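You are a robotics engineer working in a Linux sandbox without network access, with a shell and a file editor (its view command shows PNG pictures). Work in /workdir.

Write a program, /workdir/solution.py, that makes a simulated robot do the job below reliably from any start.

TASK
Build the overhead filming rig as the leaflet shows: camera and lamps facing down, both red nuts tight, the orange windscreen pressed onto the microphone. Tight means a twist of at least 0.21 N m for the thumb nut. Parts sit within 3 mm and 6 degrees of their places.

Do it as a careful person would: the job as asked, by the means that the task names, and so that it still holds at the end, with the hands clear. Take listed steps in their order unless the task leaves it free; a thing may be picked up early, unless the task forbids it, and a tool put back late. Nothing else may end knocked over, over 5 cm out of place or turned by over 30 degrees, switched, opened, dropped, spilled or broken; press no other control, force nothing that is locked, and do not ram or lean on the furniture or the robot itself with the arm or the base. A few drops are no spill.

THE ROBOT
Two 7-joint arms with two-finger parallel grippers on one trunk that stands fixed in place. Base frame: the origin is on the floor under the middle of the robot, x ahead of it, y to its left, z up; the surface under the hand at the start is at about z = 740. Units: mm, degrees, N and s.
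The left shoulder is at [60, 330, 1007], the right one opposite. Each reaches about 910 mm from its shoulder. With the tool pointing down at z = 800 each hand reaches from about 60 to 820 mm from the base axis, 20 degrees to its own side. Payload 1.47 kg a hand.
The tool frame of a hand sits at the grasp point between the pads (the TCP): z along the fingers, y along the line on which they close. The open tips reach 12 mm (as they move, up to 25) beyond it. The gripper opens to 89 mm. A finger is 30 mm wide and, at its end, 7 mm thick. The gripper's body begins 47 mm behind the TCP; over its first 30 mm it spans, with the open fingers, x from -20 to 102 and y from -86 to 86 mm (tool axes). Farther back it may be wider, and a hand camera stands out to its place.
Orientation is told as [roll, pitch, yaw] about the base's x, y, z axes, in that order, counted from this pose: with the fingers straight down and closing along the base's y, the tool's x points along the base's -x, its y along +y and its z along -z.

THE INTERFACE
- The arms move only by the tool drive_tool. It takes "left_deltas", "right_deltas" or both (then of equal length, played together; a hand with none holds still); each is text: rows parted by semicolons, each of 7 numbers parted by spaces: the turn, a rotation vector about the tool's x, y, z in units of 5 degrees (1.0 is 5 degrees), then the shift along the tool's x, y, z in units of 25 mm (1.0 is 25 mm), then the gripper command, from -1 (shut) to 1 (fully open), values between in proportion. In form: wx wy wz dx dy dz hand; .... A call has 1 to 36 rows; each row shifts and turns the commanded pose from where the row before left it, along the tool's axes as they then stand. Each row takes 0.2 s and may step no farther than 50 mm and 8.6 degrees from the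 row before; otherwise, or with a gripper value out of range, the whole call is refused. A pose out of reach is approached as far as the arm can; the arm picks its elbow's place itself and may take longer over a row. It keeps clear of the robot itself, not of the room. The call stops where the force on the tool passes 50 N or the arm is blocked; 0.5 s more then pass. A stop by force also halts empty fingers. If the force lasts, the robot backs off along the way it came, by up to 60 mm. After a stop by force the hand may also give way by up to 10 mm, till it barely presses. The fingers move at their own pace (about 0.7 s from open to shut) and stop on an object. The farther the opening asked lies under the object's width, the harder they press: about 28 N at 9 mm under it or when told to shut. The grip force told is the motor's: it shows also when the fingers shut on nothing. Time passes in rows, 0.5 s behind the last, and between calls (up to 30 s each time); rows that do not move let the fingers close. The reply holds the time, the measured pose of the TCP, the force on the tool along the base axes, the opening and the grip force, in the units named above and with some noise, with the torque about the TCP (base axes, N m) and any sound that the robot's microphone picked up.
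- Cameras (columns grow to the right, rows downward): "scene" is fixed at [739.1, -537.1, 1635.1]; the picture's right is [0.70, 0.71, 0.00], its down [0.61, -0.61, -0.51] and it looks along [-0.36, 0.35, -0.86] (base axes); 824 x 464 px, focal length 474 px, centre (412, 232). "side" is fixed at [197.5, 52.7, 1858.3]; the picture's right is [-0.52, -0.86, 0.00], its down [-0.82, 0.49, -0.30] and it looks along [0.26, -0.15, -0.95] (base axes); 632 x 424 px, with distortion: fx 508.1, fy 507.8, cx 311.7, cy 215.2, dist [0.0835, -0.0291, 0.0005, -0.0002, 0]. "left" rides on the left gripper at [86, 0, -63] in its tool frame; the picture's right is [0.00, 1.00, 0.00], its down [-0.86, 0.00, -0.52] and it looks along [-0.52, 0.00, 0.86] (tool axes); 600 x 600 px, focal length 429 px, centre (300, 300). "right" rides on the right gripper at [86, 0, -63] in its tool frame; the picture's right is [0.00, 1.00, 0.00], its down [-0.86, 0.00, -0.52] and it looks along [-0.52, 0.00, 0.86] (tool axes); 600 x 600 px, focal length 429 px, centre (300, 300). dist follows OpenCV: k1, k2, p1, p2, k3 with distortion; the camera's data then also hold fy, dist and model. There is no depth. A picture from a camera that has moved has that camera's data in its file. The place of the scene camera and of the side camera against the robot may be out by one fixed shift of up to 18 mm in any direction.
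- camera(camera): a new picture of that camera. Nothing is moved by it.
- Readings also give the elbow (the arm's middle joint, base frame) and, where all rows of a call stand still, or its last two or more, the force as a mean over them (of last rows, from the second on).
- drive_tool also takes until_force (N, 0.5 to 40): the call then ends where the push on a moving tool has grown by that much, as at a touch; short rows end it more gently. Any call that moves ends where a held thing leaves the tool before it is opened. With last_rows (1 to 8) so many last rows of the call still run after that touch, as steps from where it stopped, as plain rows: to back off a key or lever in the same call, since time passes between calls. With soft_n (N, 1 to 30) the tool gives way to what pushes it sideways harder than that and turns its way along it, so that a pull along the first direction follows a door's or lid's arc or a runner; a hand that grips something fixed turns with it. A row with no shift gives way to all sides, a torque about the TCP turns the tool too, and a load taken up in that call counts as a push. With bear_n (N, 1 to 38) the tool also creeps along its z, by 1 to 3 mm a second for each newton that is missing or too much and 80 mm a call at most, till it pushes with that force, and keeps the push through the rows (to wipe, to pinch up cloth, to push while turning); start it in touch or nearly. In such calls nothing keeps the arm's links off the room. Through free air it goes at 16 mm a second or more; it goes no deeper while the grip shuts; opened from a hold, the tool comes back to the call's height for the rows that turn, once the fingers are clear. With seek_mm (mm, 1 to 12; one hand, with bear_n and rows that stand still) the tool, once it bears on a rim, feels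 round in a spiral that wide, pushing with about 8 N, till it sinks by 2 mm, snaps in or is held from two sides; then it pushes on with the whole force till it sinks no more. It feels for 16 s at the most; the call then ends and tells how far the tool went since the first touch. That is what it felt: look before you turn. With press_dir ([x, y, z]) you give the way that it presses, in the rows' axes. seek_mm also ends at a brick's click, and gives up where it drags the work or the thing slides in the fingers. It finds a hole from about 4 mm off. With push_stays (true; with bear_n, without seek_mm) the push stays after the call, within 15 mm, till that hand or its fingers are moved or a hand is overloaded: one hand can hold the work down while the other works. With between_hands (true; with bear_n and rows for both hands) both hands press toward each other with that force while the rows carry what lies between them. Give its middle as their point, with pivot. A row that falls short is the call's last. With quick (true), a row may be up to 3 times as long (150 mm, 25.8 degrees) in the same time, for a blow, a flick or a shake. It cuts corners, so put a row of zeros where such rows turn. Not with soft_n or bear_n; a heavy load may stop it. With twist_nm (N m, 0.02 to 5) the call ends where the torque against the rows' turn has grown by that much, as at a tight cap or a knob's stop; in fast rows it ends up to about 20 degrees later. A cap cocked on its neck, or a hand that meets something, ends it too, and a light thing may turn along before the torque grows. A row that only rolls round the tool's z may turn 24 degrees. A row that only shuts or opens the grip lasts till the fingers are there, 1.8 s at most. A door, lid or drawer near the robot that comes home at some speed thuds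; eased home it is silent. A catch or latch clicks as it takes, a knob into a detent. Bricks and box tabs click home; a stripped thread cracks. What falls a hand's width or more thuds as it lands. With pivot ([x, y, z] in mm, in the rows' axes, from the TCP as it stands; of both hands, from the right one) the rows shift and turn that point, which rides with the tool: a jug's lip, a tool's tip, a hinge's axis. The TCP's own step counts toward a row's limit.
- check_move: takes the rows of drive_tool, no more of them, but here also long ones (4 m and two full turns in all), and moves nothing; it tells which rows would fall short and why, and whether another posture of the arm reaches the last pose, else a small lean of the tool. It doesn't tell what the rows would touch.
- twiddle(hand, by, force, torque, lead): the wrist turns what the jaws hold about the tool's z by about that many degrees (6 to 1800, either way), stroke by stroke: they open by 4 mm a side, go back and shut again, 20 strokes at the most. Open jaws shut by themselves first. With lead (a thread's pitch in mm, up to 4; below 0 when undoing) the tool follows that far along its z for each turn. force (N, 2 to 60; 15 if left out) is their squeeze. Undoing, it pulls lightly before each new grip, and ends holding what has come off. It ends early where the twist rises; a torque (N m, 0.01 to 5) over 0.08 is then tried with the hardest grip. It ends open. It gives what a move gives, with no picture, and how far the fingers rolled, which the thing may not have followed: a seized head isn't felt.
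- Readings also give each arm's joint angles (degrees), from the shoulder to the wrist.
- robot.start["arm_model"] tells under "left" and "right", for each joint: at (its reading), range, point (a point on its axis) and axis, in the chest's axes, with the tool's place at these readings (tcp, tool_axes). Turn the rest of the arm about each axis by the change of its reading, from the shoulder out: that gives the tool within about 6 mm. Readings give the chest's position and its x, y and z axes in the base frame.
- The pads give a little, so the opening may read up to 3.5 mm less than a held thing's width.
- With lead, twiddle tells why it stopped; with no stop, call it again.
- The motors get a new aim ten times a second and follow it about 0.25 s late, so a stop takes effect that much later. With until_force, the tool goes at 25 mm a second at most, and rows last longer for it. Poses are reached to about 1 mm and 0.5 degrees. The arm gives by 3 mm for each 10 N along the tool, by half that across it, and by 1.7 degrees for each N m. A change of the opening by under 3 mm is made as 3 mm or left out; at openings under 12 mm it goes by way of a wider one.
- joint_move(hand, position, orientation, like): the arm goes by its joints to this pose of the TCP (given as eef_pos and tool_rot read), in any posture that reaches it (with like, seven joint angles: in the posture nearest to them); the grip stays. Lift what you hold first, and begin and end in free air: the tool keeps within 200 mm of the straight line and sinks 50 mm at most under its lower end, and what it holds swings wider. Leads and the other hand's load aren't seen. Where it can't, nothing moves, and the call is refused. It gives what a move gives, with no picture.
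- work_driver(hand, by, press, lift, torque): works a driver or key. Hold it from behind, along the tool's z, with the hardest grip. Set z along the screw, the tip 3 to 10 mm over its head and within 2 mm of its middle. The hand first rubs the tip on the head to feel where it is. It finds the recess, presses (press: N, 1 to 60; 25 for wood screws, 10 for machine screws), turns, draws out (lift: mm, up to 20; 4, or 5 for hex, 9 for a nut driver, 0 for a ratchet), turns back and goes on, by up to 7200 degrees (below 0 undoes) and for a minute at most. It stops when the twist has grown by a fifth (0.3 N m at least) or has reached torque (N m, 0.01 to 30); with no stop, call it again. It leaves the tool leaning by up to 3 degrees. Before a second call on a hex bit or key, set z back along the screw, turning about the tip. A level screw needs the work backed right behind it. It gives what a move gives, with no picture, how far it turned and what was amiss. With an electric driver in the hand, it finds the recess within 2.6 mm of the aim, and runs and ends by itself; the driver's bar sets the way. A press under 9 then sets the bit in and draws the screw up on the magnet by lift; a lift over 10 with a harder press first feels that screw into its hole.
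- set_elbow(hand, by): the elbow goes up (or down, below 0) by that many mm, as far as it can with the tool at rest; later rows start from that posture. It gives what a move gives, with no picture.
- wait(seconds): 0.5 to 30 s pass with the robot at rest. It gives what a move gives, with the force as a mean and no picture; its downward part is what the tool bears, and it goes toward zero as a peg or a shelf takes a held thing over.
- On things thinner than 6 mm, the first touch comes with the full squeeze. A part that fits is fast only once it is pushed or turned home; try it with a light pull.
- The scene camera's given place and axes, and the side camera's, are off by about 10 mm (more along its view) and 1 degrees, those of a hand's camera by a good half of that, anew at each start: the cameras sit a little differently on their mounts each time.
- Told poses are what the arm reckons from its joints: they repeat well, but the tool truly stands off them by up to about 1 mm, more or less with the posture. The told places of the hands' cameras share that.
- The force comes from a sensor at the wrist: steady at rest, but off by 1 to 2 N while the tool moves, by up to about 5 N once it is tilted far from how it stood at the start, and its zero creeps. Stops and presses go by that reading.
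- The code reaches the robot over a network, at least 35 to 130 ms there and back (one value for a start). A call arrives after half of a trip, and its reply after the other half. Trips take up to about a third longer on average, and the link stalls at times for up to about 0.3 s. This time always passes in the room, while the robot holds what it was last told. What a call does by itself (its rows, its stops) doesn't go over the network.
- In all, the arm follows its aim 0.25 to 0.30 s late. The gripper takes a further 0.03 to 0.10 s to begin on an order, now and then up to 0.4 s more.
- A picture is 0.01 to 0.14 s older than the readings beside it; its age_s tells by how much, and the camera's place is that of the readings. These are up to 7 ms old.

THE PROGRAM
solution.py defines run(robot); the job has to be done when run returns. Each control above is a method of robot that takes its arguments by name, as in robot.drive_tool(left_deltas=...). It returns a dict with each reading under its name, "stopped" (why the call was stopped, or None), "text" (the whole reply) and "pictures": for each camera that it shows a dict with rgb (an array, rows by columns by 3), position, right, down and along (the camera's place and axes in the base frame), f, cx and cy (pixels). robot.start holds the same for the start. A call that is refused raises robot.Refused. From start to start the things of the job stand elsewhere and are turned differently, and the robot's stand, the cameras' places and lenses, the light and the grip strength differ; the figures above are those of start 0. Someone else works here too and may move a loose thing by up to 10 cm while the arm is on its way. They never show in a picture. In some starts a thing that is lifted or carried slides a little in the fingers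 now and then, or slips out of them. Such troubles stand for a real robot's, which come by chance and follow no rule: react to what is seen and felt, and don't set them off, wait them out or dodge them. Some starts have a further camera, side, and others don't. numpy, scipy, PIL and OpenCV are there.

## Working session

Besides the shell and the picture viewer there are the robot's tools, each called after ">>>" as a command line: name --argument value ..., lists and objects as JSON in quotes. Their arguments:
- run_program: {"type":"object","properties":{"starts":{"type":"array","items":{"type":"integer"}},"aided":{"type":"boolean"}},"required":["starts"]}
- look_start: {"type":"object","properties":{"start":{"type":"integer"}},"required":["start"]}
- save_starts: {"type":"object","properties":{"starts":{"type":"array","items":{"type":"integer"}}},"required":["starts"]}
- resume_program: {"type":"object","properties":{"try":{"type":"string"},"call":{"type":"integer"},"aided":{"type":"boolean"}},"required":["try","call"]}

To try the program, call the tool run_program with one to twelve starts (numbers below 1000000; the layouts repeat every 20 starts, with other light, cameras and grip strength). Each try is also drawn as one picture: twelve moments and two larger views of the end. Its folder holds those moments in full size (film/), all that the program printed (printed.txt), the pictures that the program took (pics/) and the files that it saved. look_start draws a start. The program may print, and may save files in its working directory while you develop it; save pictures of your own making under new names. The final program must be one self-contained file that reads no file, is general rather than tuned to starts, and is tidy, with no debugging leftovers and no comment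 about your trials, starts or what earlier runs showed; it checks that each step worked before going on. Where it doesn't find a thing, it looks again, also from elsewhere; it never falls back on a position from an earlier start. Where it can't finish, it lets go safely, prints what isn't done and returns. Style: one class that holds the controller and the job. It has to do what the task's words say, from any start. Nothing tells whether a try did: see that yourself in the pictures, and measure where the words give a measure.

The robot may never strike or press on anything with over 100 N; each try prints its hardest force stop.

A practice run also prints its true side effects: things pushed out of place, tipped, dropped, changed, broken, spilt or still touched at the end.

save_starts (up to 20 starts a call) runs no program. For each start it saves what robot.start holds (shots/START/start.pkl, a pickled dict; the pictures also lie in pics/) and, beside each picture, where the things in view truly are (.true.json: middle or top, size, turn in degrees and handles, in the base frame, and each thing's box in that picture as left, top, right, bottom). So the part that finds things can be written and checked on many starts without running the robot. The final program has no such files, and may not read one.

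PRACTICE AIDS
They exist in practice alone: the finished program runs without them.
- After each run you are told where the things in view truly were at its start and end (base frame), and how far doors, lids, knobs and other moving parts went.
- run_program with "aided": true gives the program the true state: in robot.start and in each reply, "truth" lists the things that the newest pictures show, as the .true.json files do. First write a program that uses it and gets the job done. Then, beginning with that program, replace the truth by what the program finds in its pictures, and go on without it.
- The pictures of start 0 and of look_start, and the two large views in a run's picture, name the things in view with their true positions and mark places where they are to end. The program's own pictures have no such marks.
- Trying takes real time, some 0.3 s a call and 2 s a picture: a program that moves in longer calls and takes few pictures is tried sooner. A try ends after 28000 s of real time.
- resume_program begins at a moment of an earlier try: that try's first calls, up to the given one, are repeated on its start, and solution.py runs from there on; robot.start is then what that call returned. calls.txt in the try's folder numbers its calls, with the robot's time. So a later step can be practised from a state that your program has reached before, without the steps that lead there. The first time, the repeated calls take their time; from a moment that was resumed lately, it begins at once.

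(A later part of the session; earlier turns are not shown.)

```bash
cd /workdir && wc -l src/*.py dev/*.py && cat src/a_geometry.py
```

```text
   361 src/a_geometry.py
   337 src/b_vision.py
   609 src/c_job.py
    38 dev/base0.py
    47 dev/base1.py
     7 dev/drops.py
     5 dev/e1.py
     8 dev/e2.py
     7 dev/e3.py
    43 dev/e4.py
     3 dev/exp_head.py
    55 dev/fitshape.py
    30 dev/kin1.py
    21 dev/m1.py
    26 dev/m2.py
    52 dev/m3.py
    26 dev/m4.py
    67 dev/measure.py
    21 dev/mk.py
     7 dev/off.py
    25 dev/survey0.py
    24 dev/t1.py
    13 dev/t2.py
    12 dev/t3.py
    16 dev/t4.py
     9 dev/t5.py
    21 dev/t6.py
     9 dev/truth.py
    10 dev/view.py
    35 dev/vis.py
    85 dev/wrap.py
  2029 total
"""Builds the overhead filming rig of the leaflet with both arms.

Every thing is a small set of boxes and cylinders. The same models are fitted
to the edges in the hand cameras' pictures, and keep the hands off the scene.
Poses are 4 x 4 matrices; units are mm, degrees and N.
"""
import itertools
from types import SimpleNamespace as Record

import cv2
import numpy as np
from scipy.optimize import least_squares
from scipy.spatial.transform import Rotation

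HANDS = ("left", "right")
SIDE = {"left": 1, "right": -1}
TABLE = 740.0
OPEN = 89.0
CAMERA_TURN = (-31.13, 0, 90)
JOINTS_LOW = np.array([-100, -48, -1, 40, -110, 18, -155])
JOINTS_HIGH = np.array([100, 100, 1, 168, 110, 150, 155])
JOINTS_EASY = np.array([10, 15, 0.1, 25, 30, 15, 70])
SLABS = ("plate", "frame tray", "camera tray")
UP = np.array([0.0, 0.0, 1.0])


# ---------------------------------------------------------------- geometry

def pose(position=(0, 0, 0), rpy=(0, 0, 0)):
    matrix = np.eye(4)
    matrix[:3, :3] = Rotation.from_euler("xyz", rpy, degrees=True).as_matrix()
    matrix[:3, 3] = position
    return matrix


def spin(turn):
    return pose(rpy=(0, 0, turn))


FINGERS_DOWN = pose(rpy=(0, 180, 0))


def tool_pose(position, rpy):
    return pose(position, rpy) @ FINGERS_DOWN


def tool_angles(tool):
    return Rotation.from_matrix((tool @ FINGERS_DOWN)[:3, :3]).as_euler("xyz", degrees=True)


def inverse(matrix):
    return np.linalg.inv(matrix)


def apply(matrix, points):
    return np.asarray(points, float) @ matrix[:3, :3].T + matrix[:3, 3]


def shifted(matrix, by):
    return pose(by) @ matrix


def nudged(matrix, step, frame):
    """The pose after a shift and a rotation vector along and about the axes of frame."""
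    change = pose(step[:3])
    change[:3, :3] = Rotation.from_rotvec(step[3:], degrees=True).as_matrix()
    return frame @ change @ inverse(frame) @ matrix


def unit(vectors):
    return vectors / np.maximum(np.linalg.norm(vectors, axis=-1, keepdims=True), 1e-9)


def wrap(angle, period=360.0):
    return (angle + period / 2) % period - period / 2


def heading(matrix):
    return np.degrees(np.arctan2(matrix[1, 0], matrix[0, 0]))


def lean(matrix):
    return np.degrees(np.arccos(np.clip(matrix[2, 2], -1, 1)))


def box(a, b, low, high, x=0.0, y=0.0, hole=None, drawn=True):
    return Record(round=False, centre=np.array([x, y, (low + high) / 2]),
                  half=np.array([a, b, (high - low) / 2]), hole=hole, drawn=drawn)


def rod(r, low, high, x=0.0, y=0.0, hole=None, drawn=True):
    return Record(round=True, centre=np.array([x, y, (low + high) / 2]),
                  half=np.array([r, r, (high - low) / 2]), hole=hole and (hole, hole), drawn=drawn)


def line(start, end):
    """An edge as rows of a point and its tangent."""
    start, end = np.array(start, float), np.array(end, float)
    length = np.linalg.norm(end - start)
    inset = min(1.5 / length, 0.3)
    along = np.linspace(inset, 1 - inset, int(np.clip(length / 2.5, 2, 28)))[:, None]
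    return np.hstack([start + (end - start) * along, np.tile(unit(end - start), (len(along), 1))])


def rectangle(a, b, z, x=0.0, y=0.0):
    corners = [(x - a, y - b, z), (x + a, y - b, z), (x + a, y + b, z), (x - a, y + b, z)]
    return np.vstack([line(corners[i - 1], corners[i]) for i in range(4)])


def circle(r, z, x=0.0, y=0.0):
    t = np.linspace(0, 2 * np.pi, int(np.clip(r * 3, 16, 48)), endpoint=False)
    return np.c_[x + r * np.cos(t), y + r * np.sin(t), z + 0 * t, -np.sin(t), np.cos(t), 0 * t]


def sharp_edges(solid):
    (x, y, z), (a, b, h) = solid.centre, solid.half
    if solid.round:
        edges = [circle(a, z + h, x, y), circle(a, z - h, x, y)]
        return edges + ([circle(solid.hole[0], z + h, x, y)] if solid.hole else [])
    edges = [rectangle(a, b, z + h, x, y), rectangle(a, b, z - h, x, y)]
    edges += [line((x + i, y + j, z - h), (x + i, y + j, z + h)) for i in (-a, a) for j in (-b, b)]
    return edges + ([rectangle(*solid.hole, z + h, x, y)] if solid.hole else [])


def outline(shape, eye):
    """All edges of a shape, with its cylinders' flanks as they show from eye."""
    edges = [shape.edges]
    for solid in shape.solids:
        offset = eye[:2] - solid.centre[:2]
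        r, _, h = solid.half
        if solid.round and solid.drawn and h > 2 and np.hypot(*offset) > 1.5 * r:
            towards, aside = np.arctan2(offset[1], offset[0]), np.arccos(r / np.hypot(*offset))
            for t in (towards - aside, towards + aside):
                middle = solid.centre + [r * np.cos(t), r * np.sin(t), 0]
                edges.append(line(middle - h * UP, middle + h * UP))
    return np.vstack(edges)


def crossing(origin, rays, half, is_round):
    """Where rays enter and leave an endless upright prism."""
    if is_round:
        a = (rays[:, :2] ** 2).sum(1) + 1e-9
        b = rays[:, :2] @ origin[:2]
        root = np.sqrt(np.maximum(b * b - a * (origin[:2] @ origin[:2] - half[0] ** 2), 0))
        return (-b - root) / a, (-b + root) / a
    first, second = (-half[:2] - origin[:2]) / rays[:, :2], (half[:2] - origin[:2]) / rays[:, :2]
    return np.minimum(first, second).max(1), np.maximum(first, second).min(1)


def hidden(solids, eye, points, swell):
    """Which points lie behind the solids, each grown by swell."""
    rays = points - eye + 1e-7
    behind = np.zeros(len(points), bool)
    for solid in solids:
        origin, half = eye - solid.centre, solid.half + swell
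        enter, leave = crossing(origin, rays, half, solid.round)
        low, high = (-half[2] - origin[2]) / rays[:, 2], (half[2] - origin[2]) / rays[:, 2]
        enter = np.maximum(np.maximum(enter, np.minimum(low, high)), 0)
        leave = np.minimum(np.minimum(leave, np.maximum(low, high)), 1)
        hit = enter < leave
        if solid.hole:
            hole_in, hole_out = crossing(origin, rays, np.array(solid.hole) - swell, solid.round)
            hit &= (hole_in > enter) | (hole_out < leave)
        behind |= hit
    return behind


def distance(solids, points):
    """Signed distance from points to the nearest solid."""
    nearest = np.full(len(points), np.inf)
    for solid in solids:
        local = np.abs(points - solid.centre)
        across = np.hypot(local[:, :1], local[:, 1:2]) if solid.round else local[:, :2]
        out = np.c_[across - solid.half[:across.shape[1]], local[:, 2] - solid.half[2]]
        gap = np.linalg.norm(np.maximum(out, 0), axis=1) + np.minimum(out.max(1), 0)
        if solid.hole:
            gap = np.maximum(gap, (np.array(solid.hole)[:across.shape[1]] - across).min(1))
        nearest = np.minimum(nearest, gap)
    return nearest


def skin(solids, spacing):
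    """Points all over the solids' surfaces."""
    clouds = []
    for solid in solids:
        ticks = [np.linspace(-1, 1, int(np.ceil(2 * h / spacing)) + 1) for h in solid.half]
        grid = np.stack(np.meshgrid(*ticks), -1).reshape(-1, 3)
        grid = grid[np.abs(grid).max(1) > 0.999]
        if solid.round:
            grid[:, :2] = unit(grid[:, :2]) * np.abs(grid[:, :2]).max(1, keepdims=True)
        clouds.append(solid.centre + grid * solid.half)
    return np.vstack(clouds)


def shape(solids, period, level, edges=(), stripes=(), tint=(0.02, -0.05), light=(-9, 9), proof=0.48):
    """A model of a thing.

    period: the turn about z that leaves it as it was, 0 if any does. level: the height of the
    edges by which it is searched for. tint and light: its colour, as tints() gives it.
    proof: the share of its edges that a picture must confirm.
    """
    edges = np.vstack([edge for solid in solids if solid.drawn for edge in sharp_edges(solid)] + list(edges))
    stripes = np.vstack([np.empty((0, 6)), *stripes])
    lines, surface, fine = np.vstack([edges, stripes]), skin(solids, 6.0), skin(solids, 2.5)
    tops = fine[(distance(solids, fine - 2 * UP) < -1.5) & (distance(solids, fine + 2 * UP) > 1.5)]
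    low, high = surface.min(0), surface.max(0)
    return Record(solids=solids, period=period, edges=edges, stripes=stripes, tint=tint, light=light, proof=proof,
                  plan=lines[np.abs(lines[:, 2] - level) < 0.01],
                  surface=surface, tops=tops[::len(tops) // 200 + 1], top=high[2],
                  middle=(low + high) / 2, half=(high - low) / 2)


def tray(fittings):
    walls = [box(120, 165, 0, 4, drawn=False), box(120, 165, 0, 16, hole=(116, 161), drawn=False)]
    return shape(walls + fittings, 360, 16, [rectangle(119, 164, 16)], proof=0.33)


SHAPES = {
    "plate": shape(
        [box(150, 100, -16, 0, drawn=False),
         box(16.4, 16.4, 0, 32, 125, 25, (10.3, 10.3), False),
         box(16.4, 16.4, 0, 32, -125, 25, (10.3, 10.3), False),
         rod(12.9, 0, 24, 100, -70, 7.4, False), box(34.6, 14.6, 0, 16, -95, -70, (30.4, 10.4), False)],
        360, 0.3,
        [rectangle(16.4, 16.4, 32, 125, 25), rectangle(16.4, 16.4, 32, -125, 25),
         circle(12.9, 24, 100, -70), rectangle(34.6, 14.6, 16, -95, -70)],
        [rectangle(93.76, 52.25, 0.3, 0, 25)]),
    "frame tray": tray([box(15, 15, 4, 29, 85, 110, (11, 11)), box(15, 15, 4, 29, 20, 110, (11, 11)),
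                        rod(12, 4, 24, 85, 20, 8), box(30, 4, 4, 14, -65, 100), box(30, 4, 4, 14, -65, -100)]),
    "camera tray": tray([box(22, 11, 4, 12, 60, -105, (19, 8))]),
    "microphone": shape([rod(7, 1.5, 60.3), rod(9, 60.3, 63.1), rod(6, 63.1, 77.8), rod(4.5, 0, 80)], 0, 63.1,
                        proof=0.33),
    "recorder": shape([box(29.5, 9.85, 1.5, 50.7), box(28.6, 8.9, 0, 52)], 180, 50.7, tint=(-0.47, -0.36)),
    "windscreen": shape([rod(13.6, 0, 25.4), rod(10, 20, 31.4), rod(5, 20, 34.4)], 0, 25.4, tint=(0.63, -0.82)),
    "post": shape([box(9.9, 9.9, 1.2, 160), rod(3.8, 160, 176.8), rod(3, 0, 178)], 90, 160),
    "bridge": shape([box(142.9, 26.8, 0, 8), box(34.5, 24.5, 8, 17.2, hole=(32.4, 22.4))], 180, 8,
                    [circle(r, 8, x) for x, r in ((-125, 4.6), (-70, 17.5), (0, 13.5), (70, 17.5), (125, 4.6))],
                    tint=(-0.55, 0.44)),
    "nut": shape([rod(14.2, 0.4, 14.8), rod(13.3, 0, 17)], 0, 17, [circle(5, 0), circle(3.6, 0)], tint=(0.95, -0.14)),
    "diffuser": shape([rod(16.9, 2, 16.2), rod(15.4, 0, 9), rod(21, 16.2, 25.2, hole=15.4)], 0, 25.2,
                      [circle(14, 23.7)], light=(0.45, 9)),
    "lamp": shape([rod(12.9, 1.5, 16.3), rod(11.4, 0, 20), rod(20, 16.3, 38.6), rod(18.9, 20, 40)], 0, 40,
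                  stripes=[circle(20, z) for z in (22.4, 27.4, 32.4)], light=(-9, 0.45)),
    "camera": shape([rod(12.5, 0, 12), box(29.8, 19.9, 12, 29.8), box(21.4, 10.4, 29.8, 42, hole=(18.7, 7.8))], 180, 42),
    "battery": shape([box(16.5, 6, 0, 30)], 180, 30, tint=(0.24, -0.95)),
}


def finger_reach(width):
    """How far the fingertips stand beyond the TCP at this opening."""
    return np.sqrt(55.0 ** 2 - (width / 2 - 9) ** 2) - 30.0


def finger_solids(width):
    tip, y = finger_reach(width), width / 2
    return [solid for s in (-1, 1) for solid in (
        box(15, 3.3, tip - 40, tip, y=s * (y + 3.3)),
        box(9, 3.5, tip - 40, tip - 9, y=s * (y + 10)),
        box(13, 10, tip - 56, tip - 38, y=s * (y + 10)))]


def body_solids(width):
    knuckle = 52 + 0.39 * width
    return [box(8, knuckle, -85, finger_reach(width) - 58), box(22, 50, -90, -46), box(36, 50, -150, -90),
            rod(50, -290, -150), box(18, 14, -97, -60, x=93), box(25, 6, -128, -85, x=58),
            box(14, 17, -118, -79, x=-43)]


def finger_edges(width):
    """The edges of the fingers that stand out against the background in the hand's camera."""
    tip, y = finger_reach(width) - 1.5, width / 2
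    return np.vstack([edge for s in (-1, 1) for edge in (
        line((-12, s * y, tip), (12, s * y, tip)),
        line((-14.5, s * y, tip - 3), (-14.5, s * y, tip - 28)),
        line((15, s * (y + 7.7), tip - 2), (15, s * (y + 7.7), tip - 12)),
        line((15, s * (y + 3), tip), (15, s * (y + 6), tip)))])


def make(kind, place):
    return Record(kind=kind, shape=SHAPES[kind], pose=place, base=None)


def room(points, scene, limit=40.0):
    """Distance from points to the nearest thing, up to limit."""
    nearest = np.full(len(points), limit)
    for thing in scene:
        local = apply(inverse(thing.pose), points)
        near = (np.abs(local - thing.shape.middle) < thing.shape.half + limit).all(1)
        nearest[near] = np.minimum(nearest[near], distance(thing.shape.solids, local[near]))
    return nearest


def ground(points, scene):
    """The height of the table, a tray's floor or the plate under each point."""
    height = np.full(points.shape[:-1], TABLE)
    for thing in scene:
        if thing.kind in SLABS:
            slab = thing.shape.solids[0]
            inside = (np.abs(apply(inverse(thing.pose), points)[..., :2]) < slab.half[:2]).all(-1)
            height[inside] = thing.pose[2, 3] + slab.centre[2] + slab.half[2]
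    return height


def resting(model, turn, spot):
    """The pose of a shape, turned like turn, with its middle over spot and its lowest point at spot's height."""
    offset = apply(turn, model.middle)
    offset[2] = apply(turn, model.surface)[:, 2].min()
    return shifted(turn, spot - offset)


def straight(start, goal, stride, swing=6.0):
    """Poses from start to goal, at most stride mm and swing degrees apart."""
    change = inverse(start) @ goal
    step = np.r_[change[:3, 3], Rotation.from_matrix(change[:3, :3]).as_rotvec(degrees=True)]
    count = int(max(np.linalg.norm(step[:3]) / stride, np.linalg.norm(step[3:]) / swing)) + 1
    return [nudged(start, step * (k + 1) / count, start) for k in range(count)]


# ---------------------------------------------------------------- arms

def linkage(arm, joints):
    """For rows of joint angles: a point on each joint's axis, the axes and the tool's pose."""
    frames, points, axes = np.tile(arm.chest, (len(joints), 1, 1)), [], []
    for point, axis, turns in zip(arm.points, arm.axes, (joints - arm.at).T):
        points.append(frames[:, :3, :3] @ point + frames[:, :3, 3])
        axes.append(frames[:, :3, :3] @ axis)
        steps = np.tile(np.eye(4), (len(joints), 1, 1))
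        steps[:, :3, :3] = Rotation.from_rotvec(np.outer(turns, axis), degrees=True).as_matrix()
        steps[:, :3, 3] = point - steps[:, :3, :3] @ point
        frames = frames @ steps
    return np.stack(points, 1), np.stack(axes, 1), frames @ arm.tool


def postures(arm, tools):
    """Joint angles with the elbow on top for tool poses, and their strain: infinite out of reach."""
    tools = np.array(tools)
    wrist = tools[:, :3, 3] - 200 * tools[:, :3, 2] - arm.shoulder
    bearing = np.degrees(np.arctan2(wrist[:, 1], wrist[:, 0]))
    twist = wrap(np.degrees(np.arctan2(-tools[:, 0, 1], tools[:, 1, 1])) - 180 - bearing)
    joints = np.tile([0.0, 10, 0, 100, 0, 70, 0], (len(tools), 1))
    joints[:, 0], joints[:, 6] = -arm.side * bearing, arm.side * twist
    free = [0, 1, 3, 4, 5, 6]
    for _ in range(25):
        points, axes, reached = linkage(arm, joints)
        turn = Rotation.from_matrix(tools[:, :3, :3] @ reached[:, :3, :3].transpose(0, 2, 1)).as_rotvec()
        error = np.c_[tools[:, :3, 3] - reached[:, :3, 3], 200 * turn]
        if np.abs(error).max() < 0.02:
            break
        rates = np.dstack([np.cross(axes, reached[:, None, :3, 3] - points), 200 * axes])[:, free]
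        step = np.linalg.solve(rates @ rates.transpose(0, 2, 1) + 20 * np.eye(6), rates @ error[..., None])[..., 0]
        joints[:, free] += np.degrees(step) / np.maximum(np.abs(step).max(1, keepdims=True) / 0.4, 1)
    slack = np.minimum(joints - JOINTS_LOW, JOINTS_HIGH - joints)
    strain = (np.maximum(1 - slack / JOINTS_EASY, 0) ** 2).sum(1)
    return joints, np.where((slack.min(1) > 0) & (np.abs(error).max(1) < 0.5), strain, np.inf)


def sweep(arm, waypoints):
    """Tool poses close together along straight lines in joint space."""
    legs = [np.linspace(start, end, int(np.abs((end - start) * [1, 1, 1, 1, 0.6, 0.6, 0.4]).max() / 2.5) + 2)
            for start, end in zip(waypoints, waypoints[1:])]
    return linkage(arm, np.vstack(legs))[2]
```

```bash
cd /workdir && cat src/c_job.py | head -520
```

```text
# ---------------------------------------------------------------- the job

STOCK = {
    "left": {"frame tray": 1, "bridge": 1, "post": 2, "microphone": 1, "windscreen": 1, "nut": 2},
    "right": {"camera tray": 1, "recorder": 1, "diffuser": 2, "lamp": 2, "camera": 1, "battery": 1},
}
HOLDERS = {"post": [(85, 110, 4), (20, 110, 4)], "microphone": [(85, 20, 4)]}

# Ways to hold a part: the hand's turn about the part's z, the width there, the fingertips' least height.
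GRIPS = {
    "microphone": [(0, 12, 64.5)],
    "recorder": [(0, 20, 22), (90, 60, 22)],
    "windscreen": [(0, 28, 4)],
    "post": [(0, 20, 127)],
    "bridge": [(90, 69, 9), (0, 49, 9)],
    "nut": [(0, 28, 2)],
    "diffuser": [(0, 42, 17)],
    "lamp": [(0, 40, 19)],
    "camera": [(0, 21, 31.5), (90, 43, 31.5)],
    "battery": [(0, 12, 14), (90, 34, 14)],
}

# How deep a part goes into its seat, and the push that takes it home.
FITS = {
    "microphone": (24, 12), "recorder": (16, 12), "windscreen": (17, 20), "post": (32, 12), "bridge": (18, 12),
    "nut": (10, 5), "diffuser": (16, 12), "lamp": (16, 12), "camera": (13, 12), "battery": (12, 12),
}
PITCH = 1.25
THREAD = 7.5
TWIST = 0.33


class Setback(Exception):
    """A step went wrong in a way that a new attempt may mend."""


def hold(turn, width, lowest, tilt):
    """The tool's pose on a part, leaning by tilt about the line on which the fingers close."""
    slope = np.sin(np.radians(tilt))
    aside = min(8.0, 16 * slope)
    tips = tool_pose((0, 0, lowest + (15 - aside) * slope), (0, tilt, turn))
    return Record(pose=tips @ pose((aside, 0, -finger_reach(width))), width=width, lowest=lowest, tilt=tilt)


def seat_pose(seat):
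    """Where a part belongs: at an offset on one base, or midway between two."""
    if len(seat.bases) == 1:
        return seat.bases[0].pose @ pose(seat.offset)
    first, second = (apply(base.pose, seat.offset) for base in seat.bases)
    return pose((first + second) / 2, (0, 0, np.degrees(np.arctan2(*(second - first)[1::-1]))))


def vantage(eye, target, turn, mount):
    """The tool pose that puts the camera at eye, looking at target."""
    along = unit(target - eye)
    down = unit(np.cross(along, pose(rpy=(0, 0, turn))[:3, 1]))
    camera = pose(eye)
    camera[:3, :3] = np.c_[np.cross(down, along), down, along]
    return camera @ inverse(mount)


class RigBuilder:
    """Moves one hand at a time, keeps a model of the scene and fits the parts in the leaflet's order."""

    def __init__(self, robot):
        self.robot, self.reading = robot, robot.start
        self.arms = {hand: self.describe_arm(hand) for hand in HANDS}
        self.arm = self.arms["left"]
        self.scene = []
        self.plate = None
        self.held = None
        self.last_seen = np.array([500.0, 0.0, TABLE])

    def describe_arm(self, hand):
        start = self.robot.start
        model = start["arm_model"][hand]
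        chest, tool = pose(start["chest position"]), pose(model["tcp"])
        tool[:3, :3] = Rotation.from_matrix(np.transpose(model["tool_axes"])).as_matrix()
        aim = tool_pose(start[f"{hand}_eef_pos"], start[f"{hand}_tool_rot"])
        return Record(hand=hand, side=SIDE[hand], chest=chest, tool=tool, at=np.array(model["at"]),
                      points=np.array(model["point"]), axes=unit(np.array(model["axis"])),
                      shoulder=apply(chest, model["point"][0]), aim=aim, opening=OPEN, grey=np.ones(3),
                      mount=pose(apply(inverse(aim), start["pictures"][hand]["position"]), CAMERA_TURN),
                      rest=tool_pose((370, 400 * SIDE[hand], 1120), (0, 0, 180)))

    # ------------------------------------------------------------ moving

    def call(self, control, **arguments):
        reply = getattr(self.robot, control)(**arguments)
        self.reading = {**self.reading, **reply}
        if self.held and abs(self.sensed("gripper_width") - self.held.grasp.width) > 4:
            self.arm.aim = self.tool()
            raise Setback(f"the {self.held.kind} slipped out of the fingers")
        return reply.get("stopped")

    def sensed(self, name):
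        return self.reading[f"{self.arm.hand}_{name}"]

    def tool(self):
        return tool_pose(self.sensed("eef_pos"), self.sensed("tool_rot"))

    def drive(self, path, **options):
        """Plays tool poses as rows, and tells why that stopped, if it did."""
        arm = self.arm
        for first in range(0, len(path), 36):
            rows = []
            for goal in path[first:first + 36]:
                step = inverse(arm.aim) @ goal
                turn = Rotation.from_matrix(step[:3, :3]).as_rotvec(degrees=True)
                rows.append(" ".join(f"{x:.5f}" for x in (*turn / 5, *step[:3, 3] / 25, 2 * arm.opening / OPEN - 1)))
                arm.aim = goal
            stopped = self.call("drive_tool", **{f"{arm.hand}_deltas": "; ".join(rows)}, **options)
            if stopped or options.keys() & {"soft_n", "bear_n"}:
                arm.aim = self.tool()
            if stopped:
                return stopped
        return None

    def move(self, goal, stride=20.0, **options):
        return self.drive(straight(self.arm.aim, goal, stride), **options)

    def rise(self, height, **options):
        return self.move(shifted(self.arm.aim, height * UP), 12.0, **options)

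    def align(self, goal):
        """Comes down to goal in short steps, each making up for the error left by the one before."""
        for height in (6.0, 3.0, 0.0):
            self.arm.aim = self.tool()
            path = straight(self.arm.aim, shifted(goal, height * UP), 12.0, 3.0)
            if self.drive(path + path[-1:] * 2, until_force=10):
                return

    def set_fingers(self, opening):
        self.arm.opening = float(np.clip(opening, 0, OPEN))
        self.drive([self.arm.aim])

    def jump(self, goal):
        """Goes by the joints, which also puts the elbow on top."""
        arm = self.arm
        joints = postures(arm, [arm.aim, goal])[0]
        try:
            stopped = self.call("joint_move", hand=arm.hand, position=goal[:3, 3].tolist(),
                                orientation=tool_angles(goal).tolist(), like=joints[1].tolist())
            arm.aim = self.tool() if stopped else goal
        except self.robot.Refused:
            stopped = self.drive(sweep(arm, joints))
        if stopped:
            raise Setback("the hand was stopped on its way")

    def clearance(self, tools, opening, load=None, ignored=None):
        """For each tool pose, the room left round the hand and the points of its load."""
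        scene = [thing for thing in self.scene if thing is not ignored and thing is not self.held]
        clouds = [(skin(finger_solids(opening), 6.0), 0.0), (skin(body_solids(opening), 14.0), 5.0)]
        gaps = []
        for cloud, margin in clouds + ([] if load is None else [(load, 0.0)]):
            points = np.vstack([apply(tool, cloud) for tool in tools])
            gap = np.minimum(room(points, scene), points[:, 2] - TABLE + 3)
            gaps.append(gap.reshape(len(tools), -1).min(1) - margin)
        return np.min(gaps, 0)

    def ways_out(self, tool):
        """Joint waypoints that lift the hand from a pose and draw the arm in, each with its effort."""
        joints, strain = postures(self.arm, [shifted(tool, rise * UP) for rise in (0, 50, 110, 190, 280)])
        ways = []
        for level, lifted in enumerate(joints):
            if level == 0 or np.isfinite(strain[level]):
                tucked = np.array([lifted[0], -30, 0, 105, 0, 80, lifted[6]])
                for tuck in (0, 1, 2):
                    way = [joints[0]] + [lifted] * (level > 0) + [lifted + 0.4 * tuck * (tucked - lifted)] * (tuck > 0)
                    ways.append((level + 1.6 * tuck, way))
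        return ways

    def route(self, goal):
        """Waypoints of the least roundabout way to goal that keeps well clear of the scene."""
        arm, best = self.arm, (np.inf, None)
        load = apply(self.held.in_hand, self.held.shape.surface[::3]) if self.held else None
        opening = self.sensed("gripper_width")
        ends = np.array([arm.aim, goal])
        at_ends = self.clearance(ends, opening, load)
        pairs = itertools.product(self.ways_out(arm.aim), self.ways_out(goal))
        for (_, out), (_, back) in sorted(pairs, key=lambda pair: pair[0][0] + pair[1][0]):
            path = sweep(arm, out + back[::-1])
            from_ends = np.linalg.norm(path[:, None, :3, 3] - ends[:, :3, 3], axis=2)
            wanted = np.minimum((at_ends - 3 + 0.15 * np.maximum(from_ends - 40, 0)).min(1), 30)
            shortfall = (wanted - self.clearance(path, opening, load)).max()
            if shortfall < best[0]:
                best = shortfall, out[1:] + back[::-1]
            if shortfall <= 0:
                break
        if best[0] > 15:
            raise Setback("no clear way leads there")
        return list(linkage(arm, np.array(best[1]))[2][:-1]) + [goal]

    def travel(self, goal):
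        for waypoint in self.route(goal):
            self.jump(waypoint)

    def park(self):
        if np.linalg.norm((self.arm.aim - self.arm.rest)[:3, 3]) > 5:
            self.travel(self.arm.rest)

    def use(self, hand):
        if hand != self.arm.hand:
            self.park()
            self.arm = self.arms[hand]

    # ------------------------------------------------------------ looking

    def look(self):
        arm = self.arm
        self.call("wait", seconds=0.5)
        self.call("camera", camera=arm.hand)
        picture = self.reading["pictures"][arm.hand]
        axes = np.transpose([picture["right"], picture["down"], picture["along"]])
        tool = pose(self.sensed("eef_pos"))
        tool[:3, :3] = Rotation.from_matrix(axes).as_matrix() @ pose(rpy=CAMERA_TURN)[:3, :3].T
        image = cv2.GaussianBlur(np.asarray(picture["rgb"], np.float32), (0, 0), 0.7)
        return Record(image=image, field=edge_field(image), tool=tool, camera=tool @ arm.mount,
                      focal=picture["f"], centre=np.array([picture["cx"], picture["cy"]]) - 0.5,
                      width=self.sensed("gripper_width"), grey=arm.grey)

    def look_at(self, target, eye, turn=0.0):
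        """A picture of target from eye, or from as near to it as the arm comes with ease."""
        arm, eye = self.arm, np.array(eye, float)
        out = unit((eye - arm.shoulder) * [1, 1, 0])
        eyes = [eye + shift * out - drop * UP for shift in range(-300, 250, 30) for drop in (0, 40, 80)]
        bearing = np.degrees(np.arctan2(*(eye - arm.shoulder)[1::-1]))
        tools = [vantage(point, np.array(target, float), bearing + 180 + turn, arm.mount) for point in eyes]
        cost = postures(arm, tools)[1] + np.linalg.norm(eyes - eye, axis=1) / 200
        cost[self.clearance(tools, arm.opening) < 25] = np.inf
        if not np.isfinite(cost.min()):
            raise Setback("no place to look from is in reach")
        self.travel(tools[cost.argmin()])
        return self.look()

    def others(self, thing):
        return [other for other in self.scene if other is not thing]

    def shift_riders(self, thing, change):
        for rider in self.scene:
            if rider.base is thing:
                rider.pose = change @ rider.pose
                self.shift_riders(rider, change)

    def track(self, thing, views):
        """Updates a thing's pose from pictures; False if they do not show it about there."""
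        others, before = self.others(thing), thing.pose
        tipping = {"plate": 0.0, "bridge": 2.0}.get(thing.kind, 0.7)
        spread = np.array([2, 2, 0.7, tipping, tipping, 2.0 if thing.shape.period else 0.0])
        trials = [make(thing.kind, before), make(thing.kind, before)]
        settle(trials[1], views, others, 1.5 * spread, before)
        for trial in trials:
            refine(trial, views, others, spread, trial.pose)
        scores = [support(trial, views, others) for trial in trials]
        if max(scores) < 0.8 * thing.shape.proof:
            return False
        thing.pose = trials[int(scores[1] > scores[0] + 0.03)].pose
        self.shift_riders(thing, thing.pose @ inverse(before))
        return True

    def find_plate(self, view, centre, radius):
        plates = [make("plate", place) for place in candidates(SHAPES["plate"], [view], TABLE + 16, centre, radius, 2)]
        for plate in plates:
            refine(plate, [view], [], [8, 8, 10, 1, 1, 3], plate.pose, (10, 7, 5, 3, 2, 1.5))
        plate = max(plates, key=lambda trial: support(trial, [view], []))
        return plate if support(plate, [view], []) > 0.78 else None

    def search_plate(self):
        for x, y in ((530, 20), (480, 170), (480, -130), (640, 20)):
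            view = self.look_at((x + 20, y, TABLE), (x, y + 20, 1230))
            plate = self.find_plate(view, np.array([x, y, TABLE]), 220)
            if plate:
                return plate
        raise Setback("the plate is not in sight")

    def calibrate(self):
        """Finds how the hand's camera sits, from the plate's printed frame and the fingers."""
        arm, centre = self.arm, apply(self.plate.pose, (0, 15, 0))
        out = unit((centre - arm.shoulder) * [1, 1, 0])
        across = np.cross(UP, out)
        stripes = []
        for offset, turn in ((-30 * out + 50 * across, -75), (110 * out, 0), (-30 * out - 50 * across, 75)):
            view = self.look_at(centre, centre + offset + 340 * UP, turn)
            plate = self.find_plate(view, centre, 40)
            if not plate:
                raise Setback("the plate is no longer where it was")
            edges = seen_edges(view, plate, [])
            stripes.append(sighting(view, plate.pose, edges[edges[:, 6] > 0], 1.5))
        views = [sight.view for sight in stripes]
        mount, place, _ = hand_eye(stripes, [], arm.mount, plate.pose)
        mount = mount_by_fingers(views, pose(mount[:3, 3], CAMERA_TURN))
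        for reach in (6, 3, 2):
            fingers = []
            for view in views:
                view.camera, edges = view.tool @ mount, finger_edges(view.width)
                fingers.append(sighting(view, view.tool, np.c_[edges, np.zeros(len(edges))], reach))
            mount, place, miss = hand_eye(stripes, fingers, mount, place)
        if miss > 0.5 or sum(len(sight.points) for sight in fingers) < 60:
            raise Setback("the pictures of the plate disagree")
        arm.mount, self.plate.pose = mount, place
        field = apply(place, line((-80, 50, 0), (80, 50, 0))[:, :3])
        arm.grey = np.median(lookup(views[0].image, project(views[0], field)), 0) + 1

    def look_around(self, centre):
        side = self.arm.side
        return [self.look_at((centre[0] + dx, centre[1] + dy, TABLE), (centre[0] + ex, centre[1] + ey, 1200))
                for dx, dy, ex, ey in ((-60, 0, -110, 0), (-10, 30 * side, -20, 80 * side), (70, 0, 110, -70 * side))]

    def rough_poses(self, kind, views, centre):
        if kind == "bridge":
            return bridge_poses(views)
        if kind.endswith("tray"):
            return candidates(SHAPES[kind], views, TABLE, centre, 220, 2)
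        trays = [thing for thing in self.scene if thing.kind == "frame tray"]
        held_upright = [tray.pose @ pose(holder) for tray in trays for holder in HOLDERS.get(kind, [])]
        return held_upright + candidates(SHAPES[kind], views, TABLE + 4, centre, 240, 6)

    def spot(self, kind, count, views, centre):
        """Adds up to count things of a kind to the scene, the best confirmed first."""
        model = SHAPES[kind]
        spread = np.array([8, 6, 7, 10, 4, 3] if kind == "bridge" else [2, 2, 2, 0, 0, 3 if model.period else 0], float)
        ranked = []
        for place in self.rough_poses(kind, views, centre):
            thing = make(kind, place)
            settle(thing, views, self.scene, spread, place)
            refine(thing, views, self.scene, np.minimum(spread, 3), thing.pose)
            if has_its_colour(thing, views, self.scene):
                ranked.append((support(thing, views, self.scene), thing))
        for score, thing in sorted(ranked, key=lambda entry: -entry[0]):
            overlap = np.mean(room(apply(thing.pose, model.surface), self.scene) < -2.5)
            taken = np.mean(room(apply(thing.pose, model.tops - 3 * UP), self.scene) < -1)
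            if count and score > model.proof and overlap < 0.05 and taken < 0.3:
                self.scene.append(thing)
                count -= 1

    def missing(self, stock):
        have = [thing.kind for thing in self.scene]
        return {kind: count - have.count(kind) for kind, count in stock.items() if count > have.count(kind)}

    def take_stock(self):
        """Finds the tray on this hand's side of the plate, and the parts on and around it."""
        side, stock = self.arm.side, STOCK[self.arm.hand]
        corners = apply(self.plate.pose, [(x, y, 0) for x in (-150, 150) for y in (-100, 100)])
        centre = np.array([510, side * ((side * corners[:, 1]).max() + 170), TABLE])
        for offset in ((0, 0, 0), (30, 50 * side, 0), (-30, -30 * side, 0)):
            views = self.look_around(centre + offset)
            for kind, count in self.missing(stock).items():
                self.spot(kind, count, views, centre)
                centre = next((thing.pose[:3, 3] for thing in self.scene if thing.kind == next(iter(stock))), centre)
            if side < 0 and self.missing({"leaflet": 1}):
                self.scene += leaflet(views, self.scene)
            if not self.missing(stock):
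                return

    def survey(self):
        for hand in HANDS:
            self.arm = self.arms[hand]
            self.rise(max(1120 - self.arm.aim[2, 3], 0))
        for hand in reversed(HANDS):
            self.arm = self.arms[hand]
            self.jump(self.arm.rest)
        self.plate = self.search_plate()
        self.scene.append(self.plate)
        for hand in HANDS:
            self.use(hand)
            self.calibrate()
            self.take_stock()

    # ------------------------------------------------------------ handling parts

    def best_turn(self, arm, part, place, grasp, lift):
        """Of the turns that leave a part as it is, the one that suits the arm best, and its cost."""
        turns = [spin(turn) for turn in np.arange(0, 360, part.shape.period or 15)]
        tools = [place @ turn @ grasp.pose for turn in turns]
        cost = postures(arm, tools)[1] + postures(arm, [shifted(tool, lift * UP) for tool in tools])[1]
        for k in np.flatnonzero(np.isfinite(cost)):
            way = [shifted(tools[k], height * UP) for height in (3, lift / 2, lift)]
            gap = self.clearance(way, grasp.width + 12, ignored=part)
            cost[k] += np.inf if gap.min() < 2 else (np.maximum(1 - gap / (4, 12, 15), 0) ** 2).sum()
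        return cost.min(), turns[cost.argmin()]

    def plan(self, part, seat):
        """The hand and the hold with which the part can be both taken and fitted."""
        best = np.inf, None, None
        for tilt in (0, 8, 16, 23, 30, 37, 44):
            for arm, grip in itertools.product(self.arms.values(), GRIPS[part.kind]):
                grasp = hold(*grip, tilt)
                cost = tilt / 25 + (part.kind not in STOCK[arm.hand]) + 0.3 * GRIPS[part.kind].index(grip)
                for place, lift in ((part.pose, 45), (seat_pose(seat), FITS[part.kind][0] + 25)):
                    if cost < best[0]:
                        cost += self.best_turn(arm, part, place, grasp, lift)[0]
                if part.kind == "nut" and cost < best[0]:
                    cost += 40 / len(self.stroke(arm, part, seat_pose(seat), grasp))
                if cost < best[0]:
                    best = cost, arm.hand, grasp
        if best[1] is None:
            raise Setback(f"no hand can take the {part.kind} to its place")
        return best[1:]

    def lose(self, part):
        self.scene, self.last_seen = self.others(part), part.pose[:3, 3]

    def grip(self, part, grasp):
        """Comes down round a part, after a close look at it, and shuts the fingers."""
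        part.pose = part.pose @ self.best_turn(self.arm, part, part.pose, grasp, 45)[1]
        lift = max(45, part.shape.top - grasp.lowest + 15)
        self.set_fingers(grasp.width + 12)
        self.travel(shifted(part.pose @ grasp.pose, lift * UP))
        if not self.track(part, [self.look()]):
            self.lose(part)
            raise Setback(f"the {part.kind} is no longer where it was")
        goal = part.pose @ grasp.pose
        self.move(shifted(goal, (lift - 10) * UP))
        if self.move(shifted(goal, 6 * UP), 5.0, until_force=8):
            self.rise(lift)
            raise Setback(f"the fingers met something by the {part.kind}")
        self.align(goal)
        self.set_fingers(0)
        if abs(self.sensed("gripper_width") - grasp.width) > 3.5:
            self.set_fingers(grasp.width + 12)
            self.rise(lift)
            raise Setback(f"the fingers missed the {part.kind}")
        part.in_hand, part.grasp, self.held = inverse(grasp.pose), Record(**vars(grasp)), part

    def pick(self, part, grasp):
        self.grip(part, grasp)
        part.base, clear = None, part.pose[2, 3] + 40
        self.rise(40)
        self.check_hold(self.look())
        if part.pose[2, 3] < clear - 4:
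            self.rise(clear - part.pose[2, 3])

    def check_hold(self, view):
        """Measures how the part sits between the fingers."""
        part = self.held
        part.pose, score = held_pose(part.kind, view.tool @ part.in_hand, view, self.others(part))
        part.in_hand = inverse(view.tool) @ part.pose
        return score

    def bring(self, seat):
        """Carries the held part over its seat, measures both, and gives the part's pose when home."""
        part, lift = self.held, FITS[self.held.kind][0] + 28
        part.grasp.pose = inverse(part.in_hand)
        turn = self.best_turn(self.arm, part, seat_pose(seat), part.grasp, lift)[1]
        home = seat_pose(seat) @ turn @ part.grasp.pose
        self.travel(shifted(home, lift * UP - 25 * unit(home[:3, 0] * [1, 1, 0])))
        view = self.look()
        self.check_hold(view)
        for base in [self.plate] + [base for base in seat.bases if base is not self.plate]:
            self.track(base, [view])
        return seat_pose(seat) @ turn

    def shortfall(self, goal):
        """How far the held part stands above where it should stop."""
        return (self.tool() @ self.held.in_hand)[2, 3] - goal[2, 3] - THREAD * (self.held.kind == "nut")

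    def insert(self, seat):
        """Puts the held part into its seat, feeling round for it if it lands on the rim."""
        part = self.held
        depth, push = FITS[part.kind]
        entered = 2 if part.kind == "nut" else depth - 7
        for reach in (4, 6, 8):
            goal = self.bring(seat)
            home = goal @ inverse(part.in_hand)
            self.align(shifted(home, (depth + 3) * UP))
            self.move(shifted(home, -6 * UP), 3.0, until_force=push, soft_n=3)
            if self.shortfall(goal) > 2:
                self.check_hold(self.look())
            if self.shortfall(goal) > min(entered, 4):
                self.drive([self.arm.aim] * 8, bear_n=max(push, 9), seek_mm=reach, press_dir=(-home[2, :3]).tolist())
            if self.shortfall(goal) <= entered:
                return
            self.rise(depth + 28 - self.shortfall(goal), soft_n=5)
        raise Setback(f"the {part.kind} does not go into its seat")

    def stroke(self, arm, nut, place, grasp):
        """The run of clockwise turns round a nut, in degrees, that the arm passes with ease."""
        turns = np.arange(0, 360, 8)
        tools = [place @ spin(-turn) @ grasp.pose for turn in turns]
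        easy = (postures(arm, tools)[1] < 1.2) & (self.clearance(tools, grasp.width + 10, ignored=nut) > 1)
        runs = itertools.groupby(zip(np.r_[turns - 360, turns], np.tile(easy, 2)), key=lambda entry: entry[1])
        runs = [[turn for turn, _ in run] for good, run in runs if good]
        return max(runs, key=lambda run: (0 in run, len(run)), default=[0])

    def tighten(self, seat):
        """Screws the held nut down stroke by stroke, until two slow turns in a row meet the full twist."""
        nut, self.held = self.held, None
        place, floor = self.tool() @ nut.in_hand, seat_pose(seat)[2, 3]
        axis, grasp = pose(place[:3, 3], (0, 0, heading(place))), hold(*GRIPS["nut"][0], nut.grasp.tilt)
        turns = np.array(self.stroke(self.arm, nut, axis, grasp))
        self.drive([axis @ spin(-turn) @ inverse(axis) @ self.arm.aim for turn in turns[turns > 0]], twist_nm=0.15)
        turned, pace, stops, twist = max(turns[-1], 0), 8 if grasp.tilt else 24, 0, TWIST
        for _ in range(int(4500 / max(np.ptp(turns), 60))):
            self.set_fingers(grasp.width + 10)
            axis[2, 3] = max(place[2, 3] - PITCH * turned / 360, floor)
            now = wrap(-heading(inverse(axis) @ self.arm.aim @ inverse(grasp.pose)) - turns.mean()) + turns.mean()
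            self.move(axis @ spin(-now) @ grasp.pose)
            back = np.linspace(now, turns[0], int(abs(now - turns[0]) / pace) + 2)
            self.drive([axis @ spin(-turn) @ grasp.pose for turn in back[1:]])
            self.set_fingers(0)
            if abs(self.sensed("gripper_width") - grasp.width) > 3.5:
                raise Setback("the nut is no longer on its stud")
            ahead = np.arange(turns[0], turns[-1] + 1, 2 if stops else pace)[1:37]
            stopped = self.drive([axis @ spin(-turn) @ grasp.pose for turn in ahead], twist_nm=twist if stops else 0.15)
            turned += 0 if stopped else ahead[-1] - turns[0]
            twist = max(twist - 0.02, 0.25) if stops and not stopped else twist
            stops = stops + 1 if stopped else 0
            if stops == 3:
                nut.in_hand, self.held = inverse(grasp.pose), nut
                return
        raise Setback("the nut does not get tight")

    def release(self):
        part, self.held = self.held, None
        part.pose = self.tool() @ part.in_hand
        self.set_fingers(part.grasp.width + 12)
        self.rise(max(45, part.shape.top - part.grasp.lowest + 15))

    def height_in_seat(self, part, seat):
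        """Looks how far a released part stands above its seat; None if it isn't there."""
```

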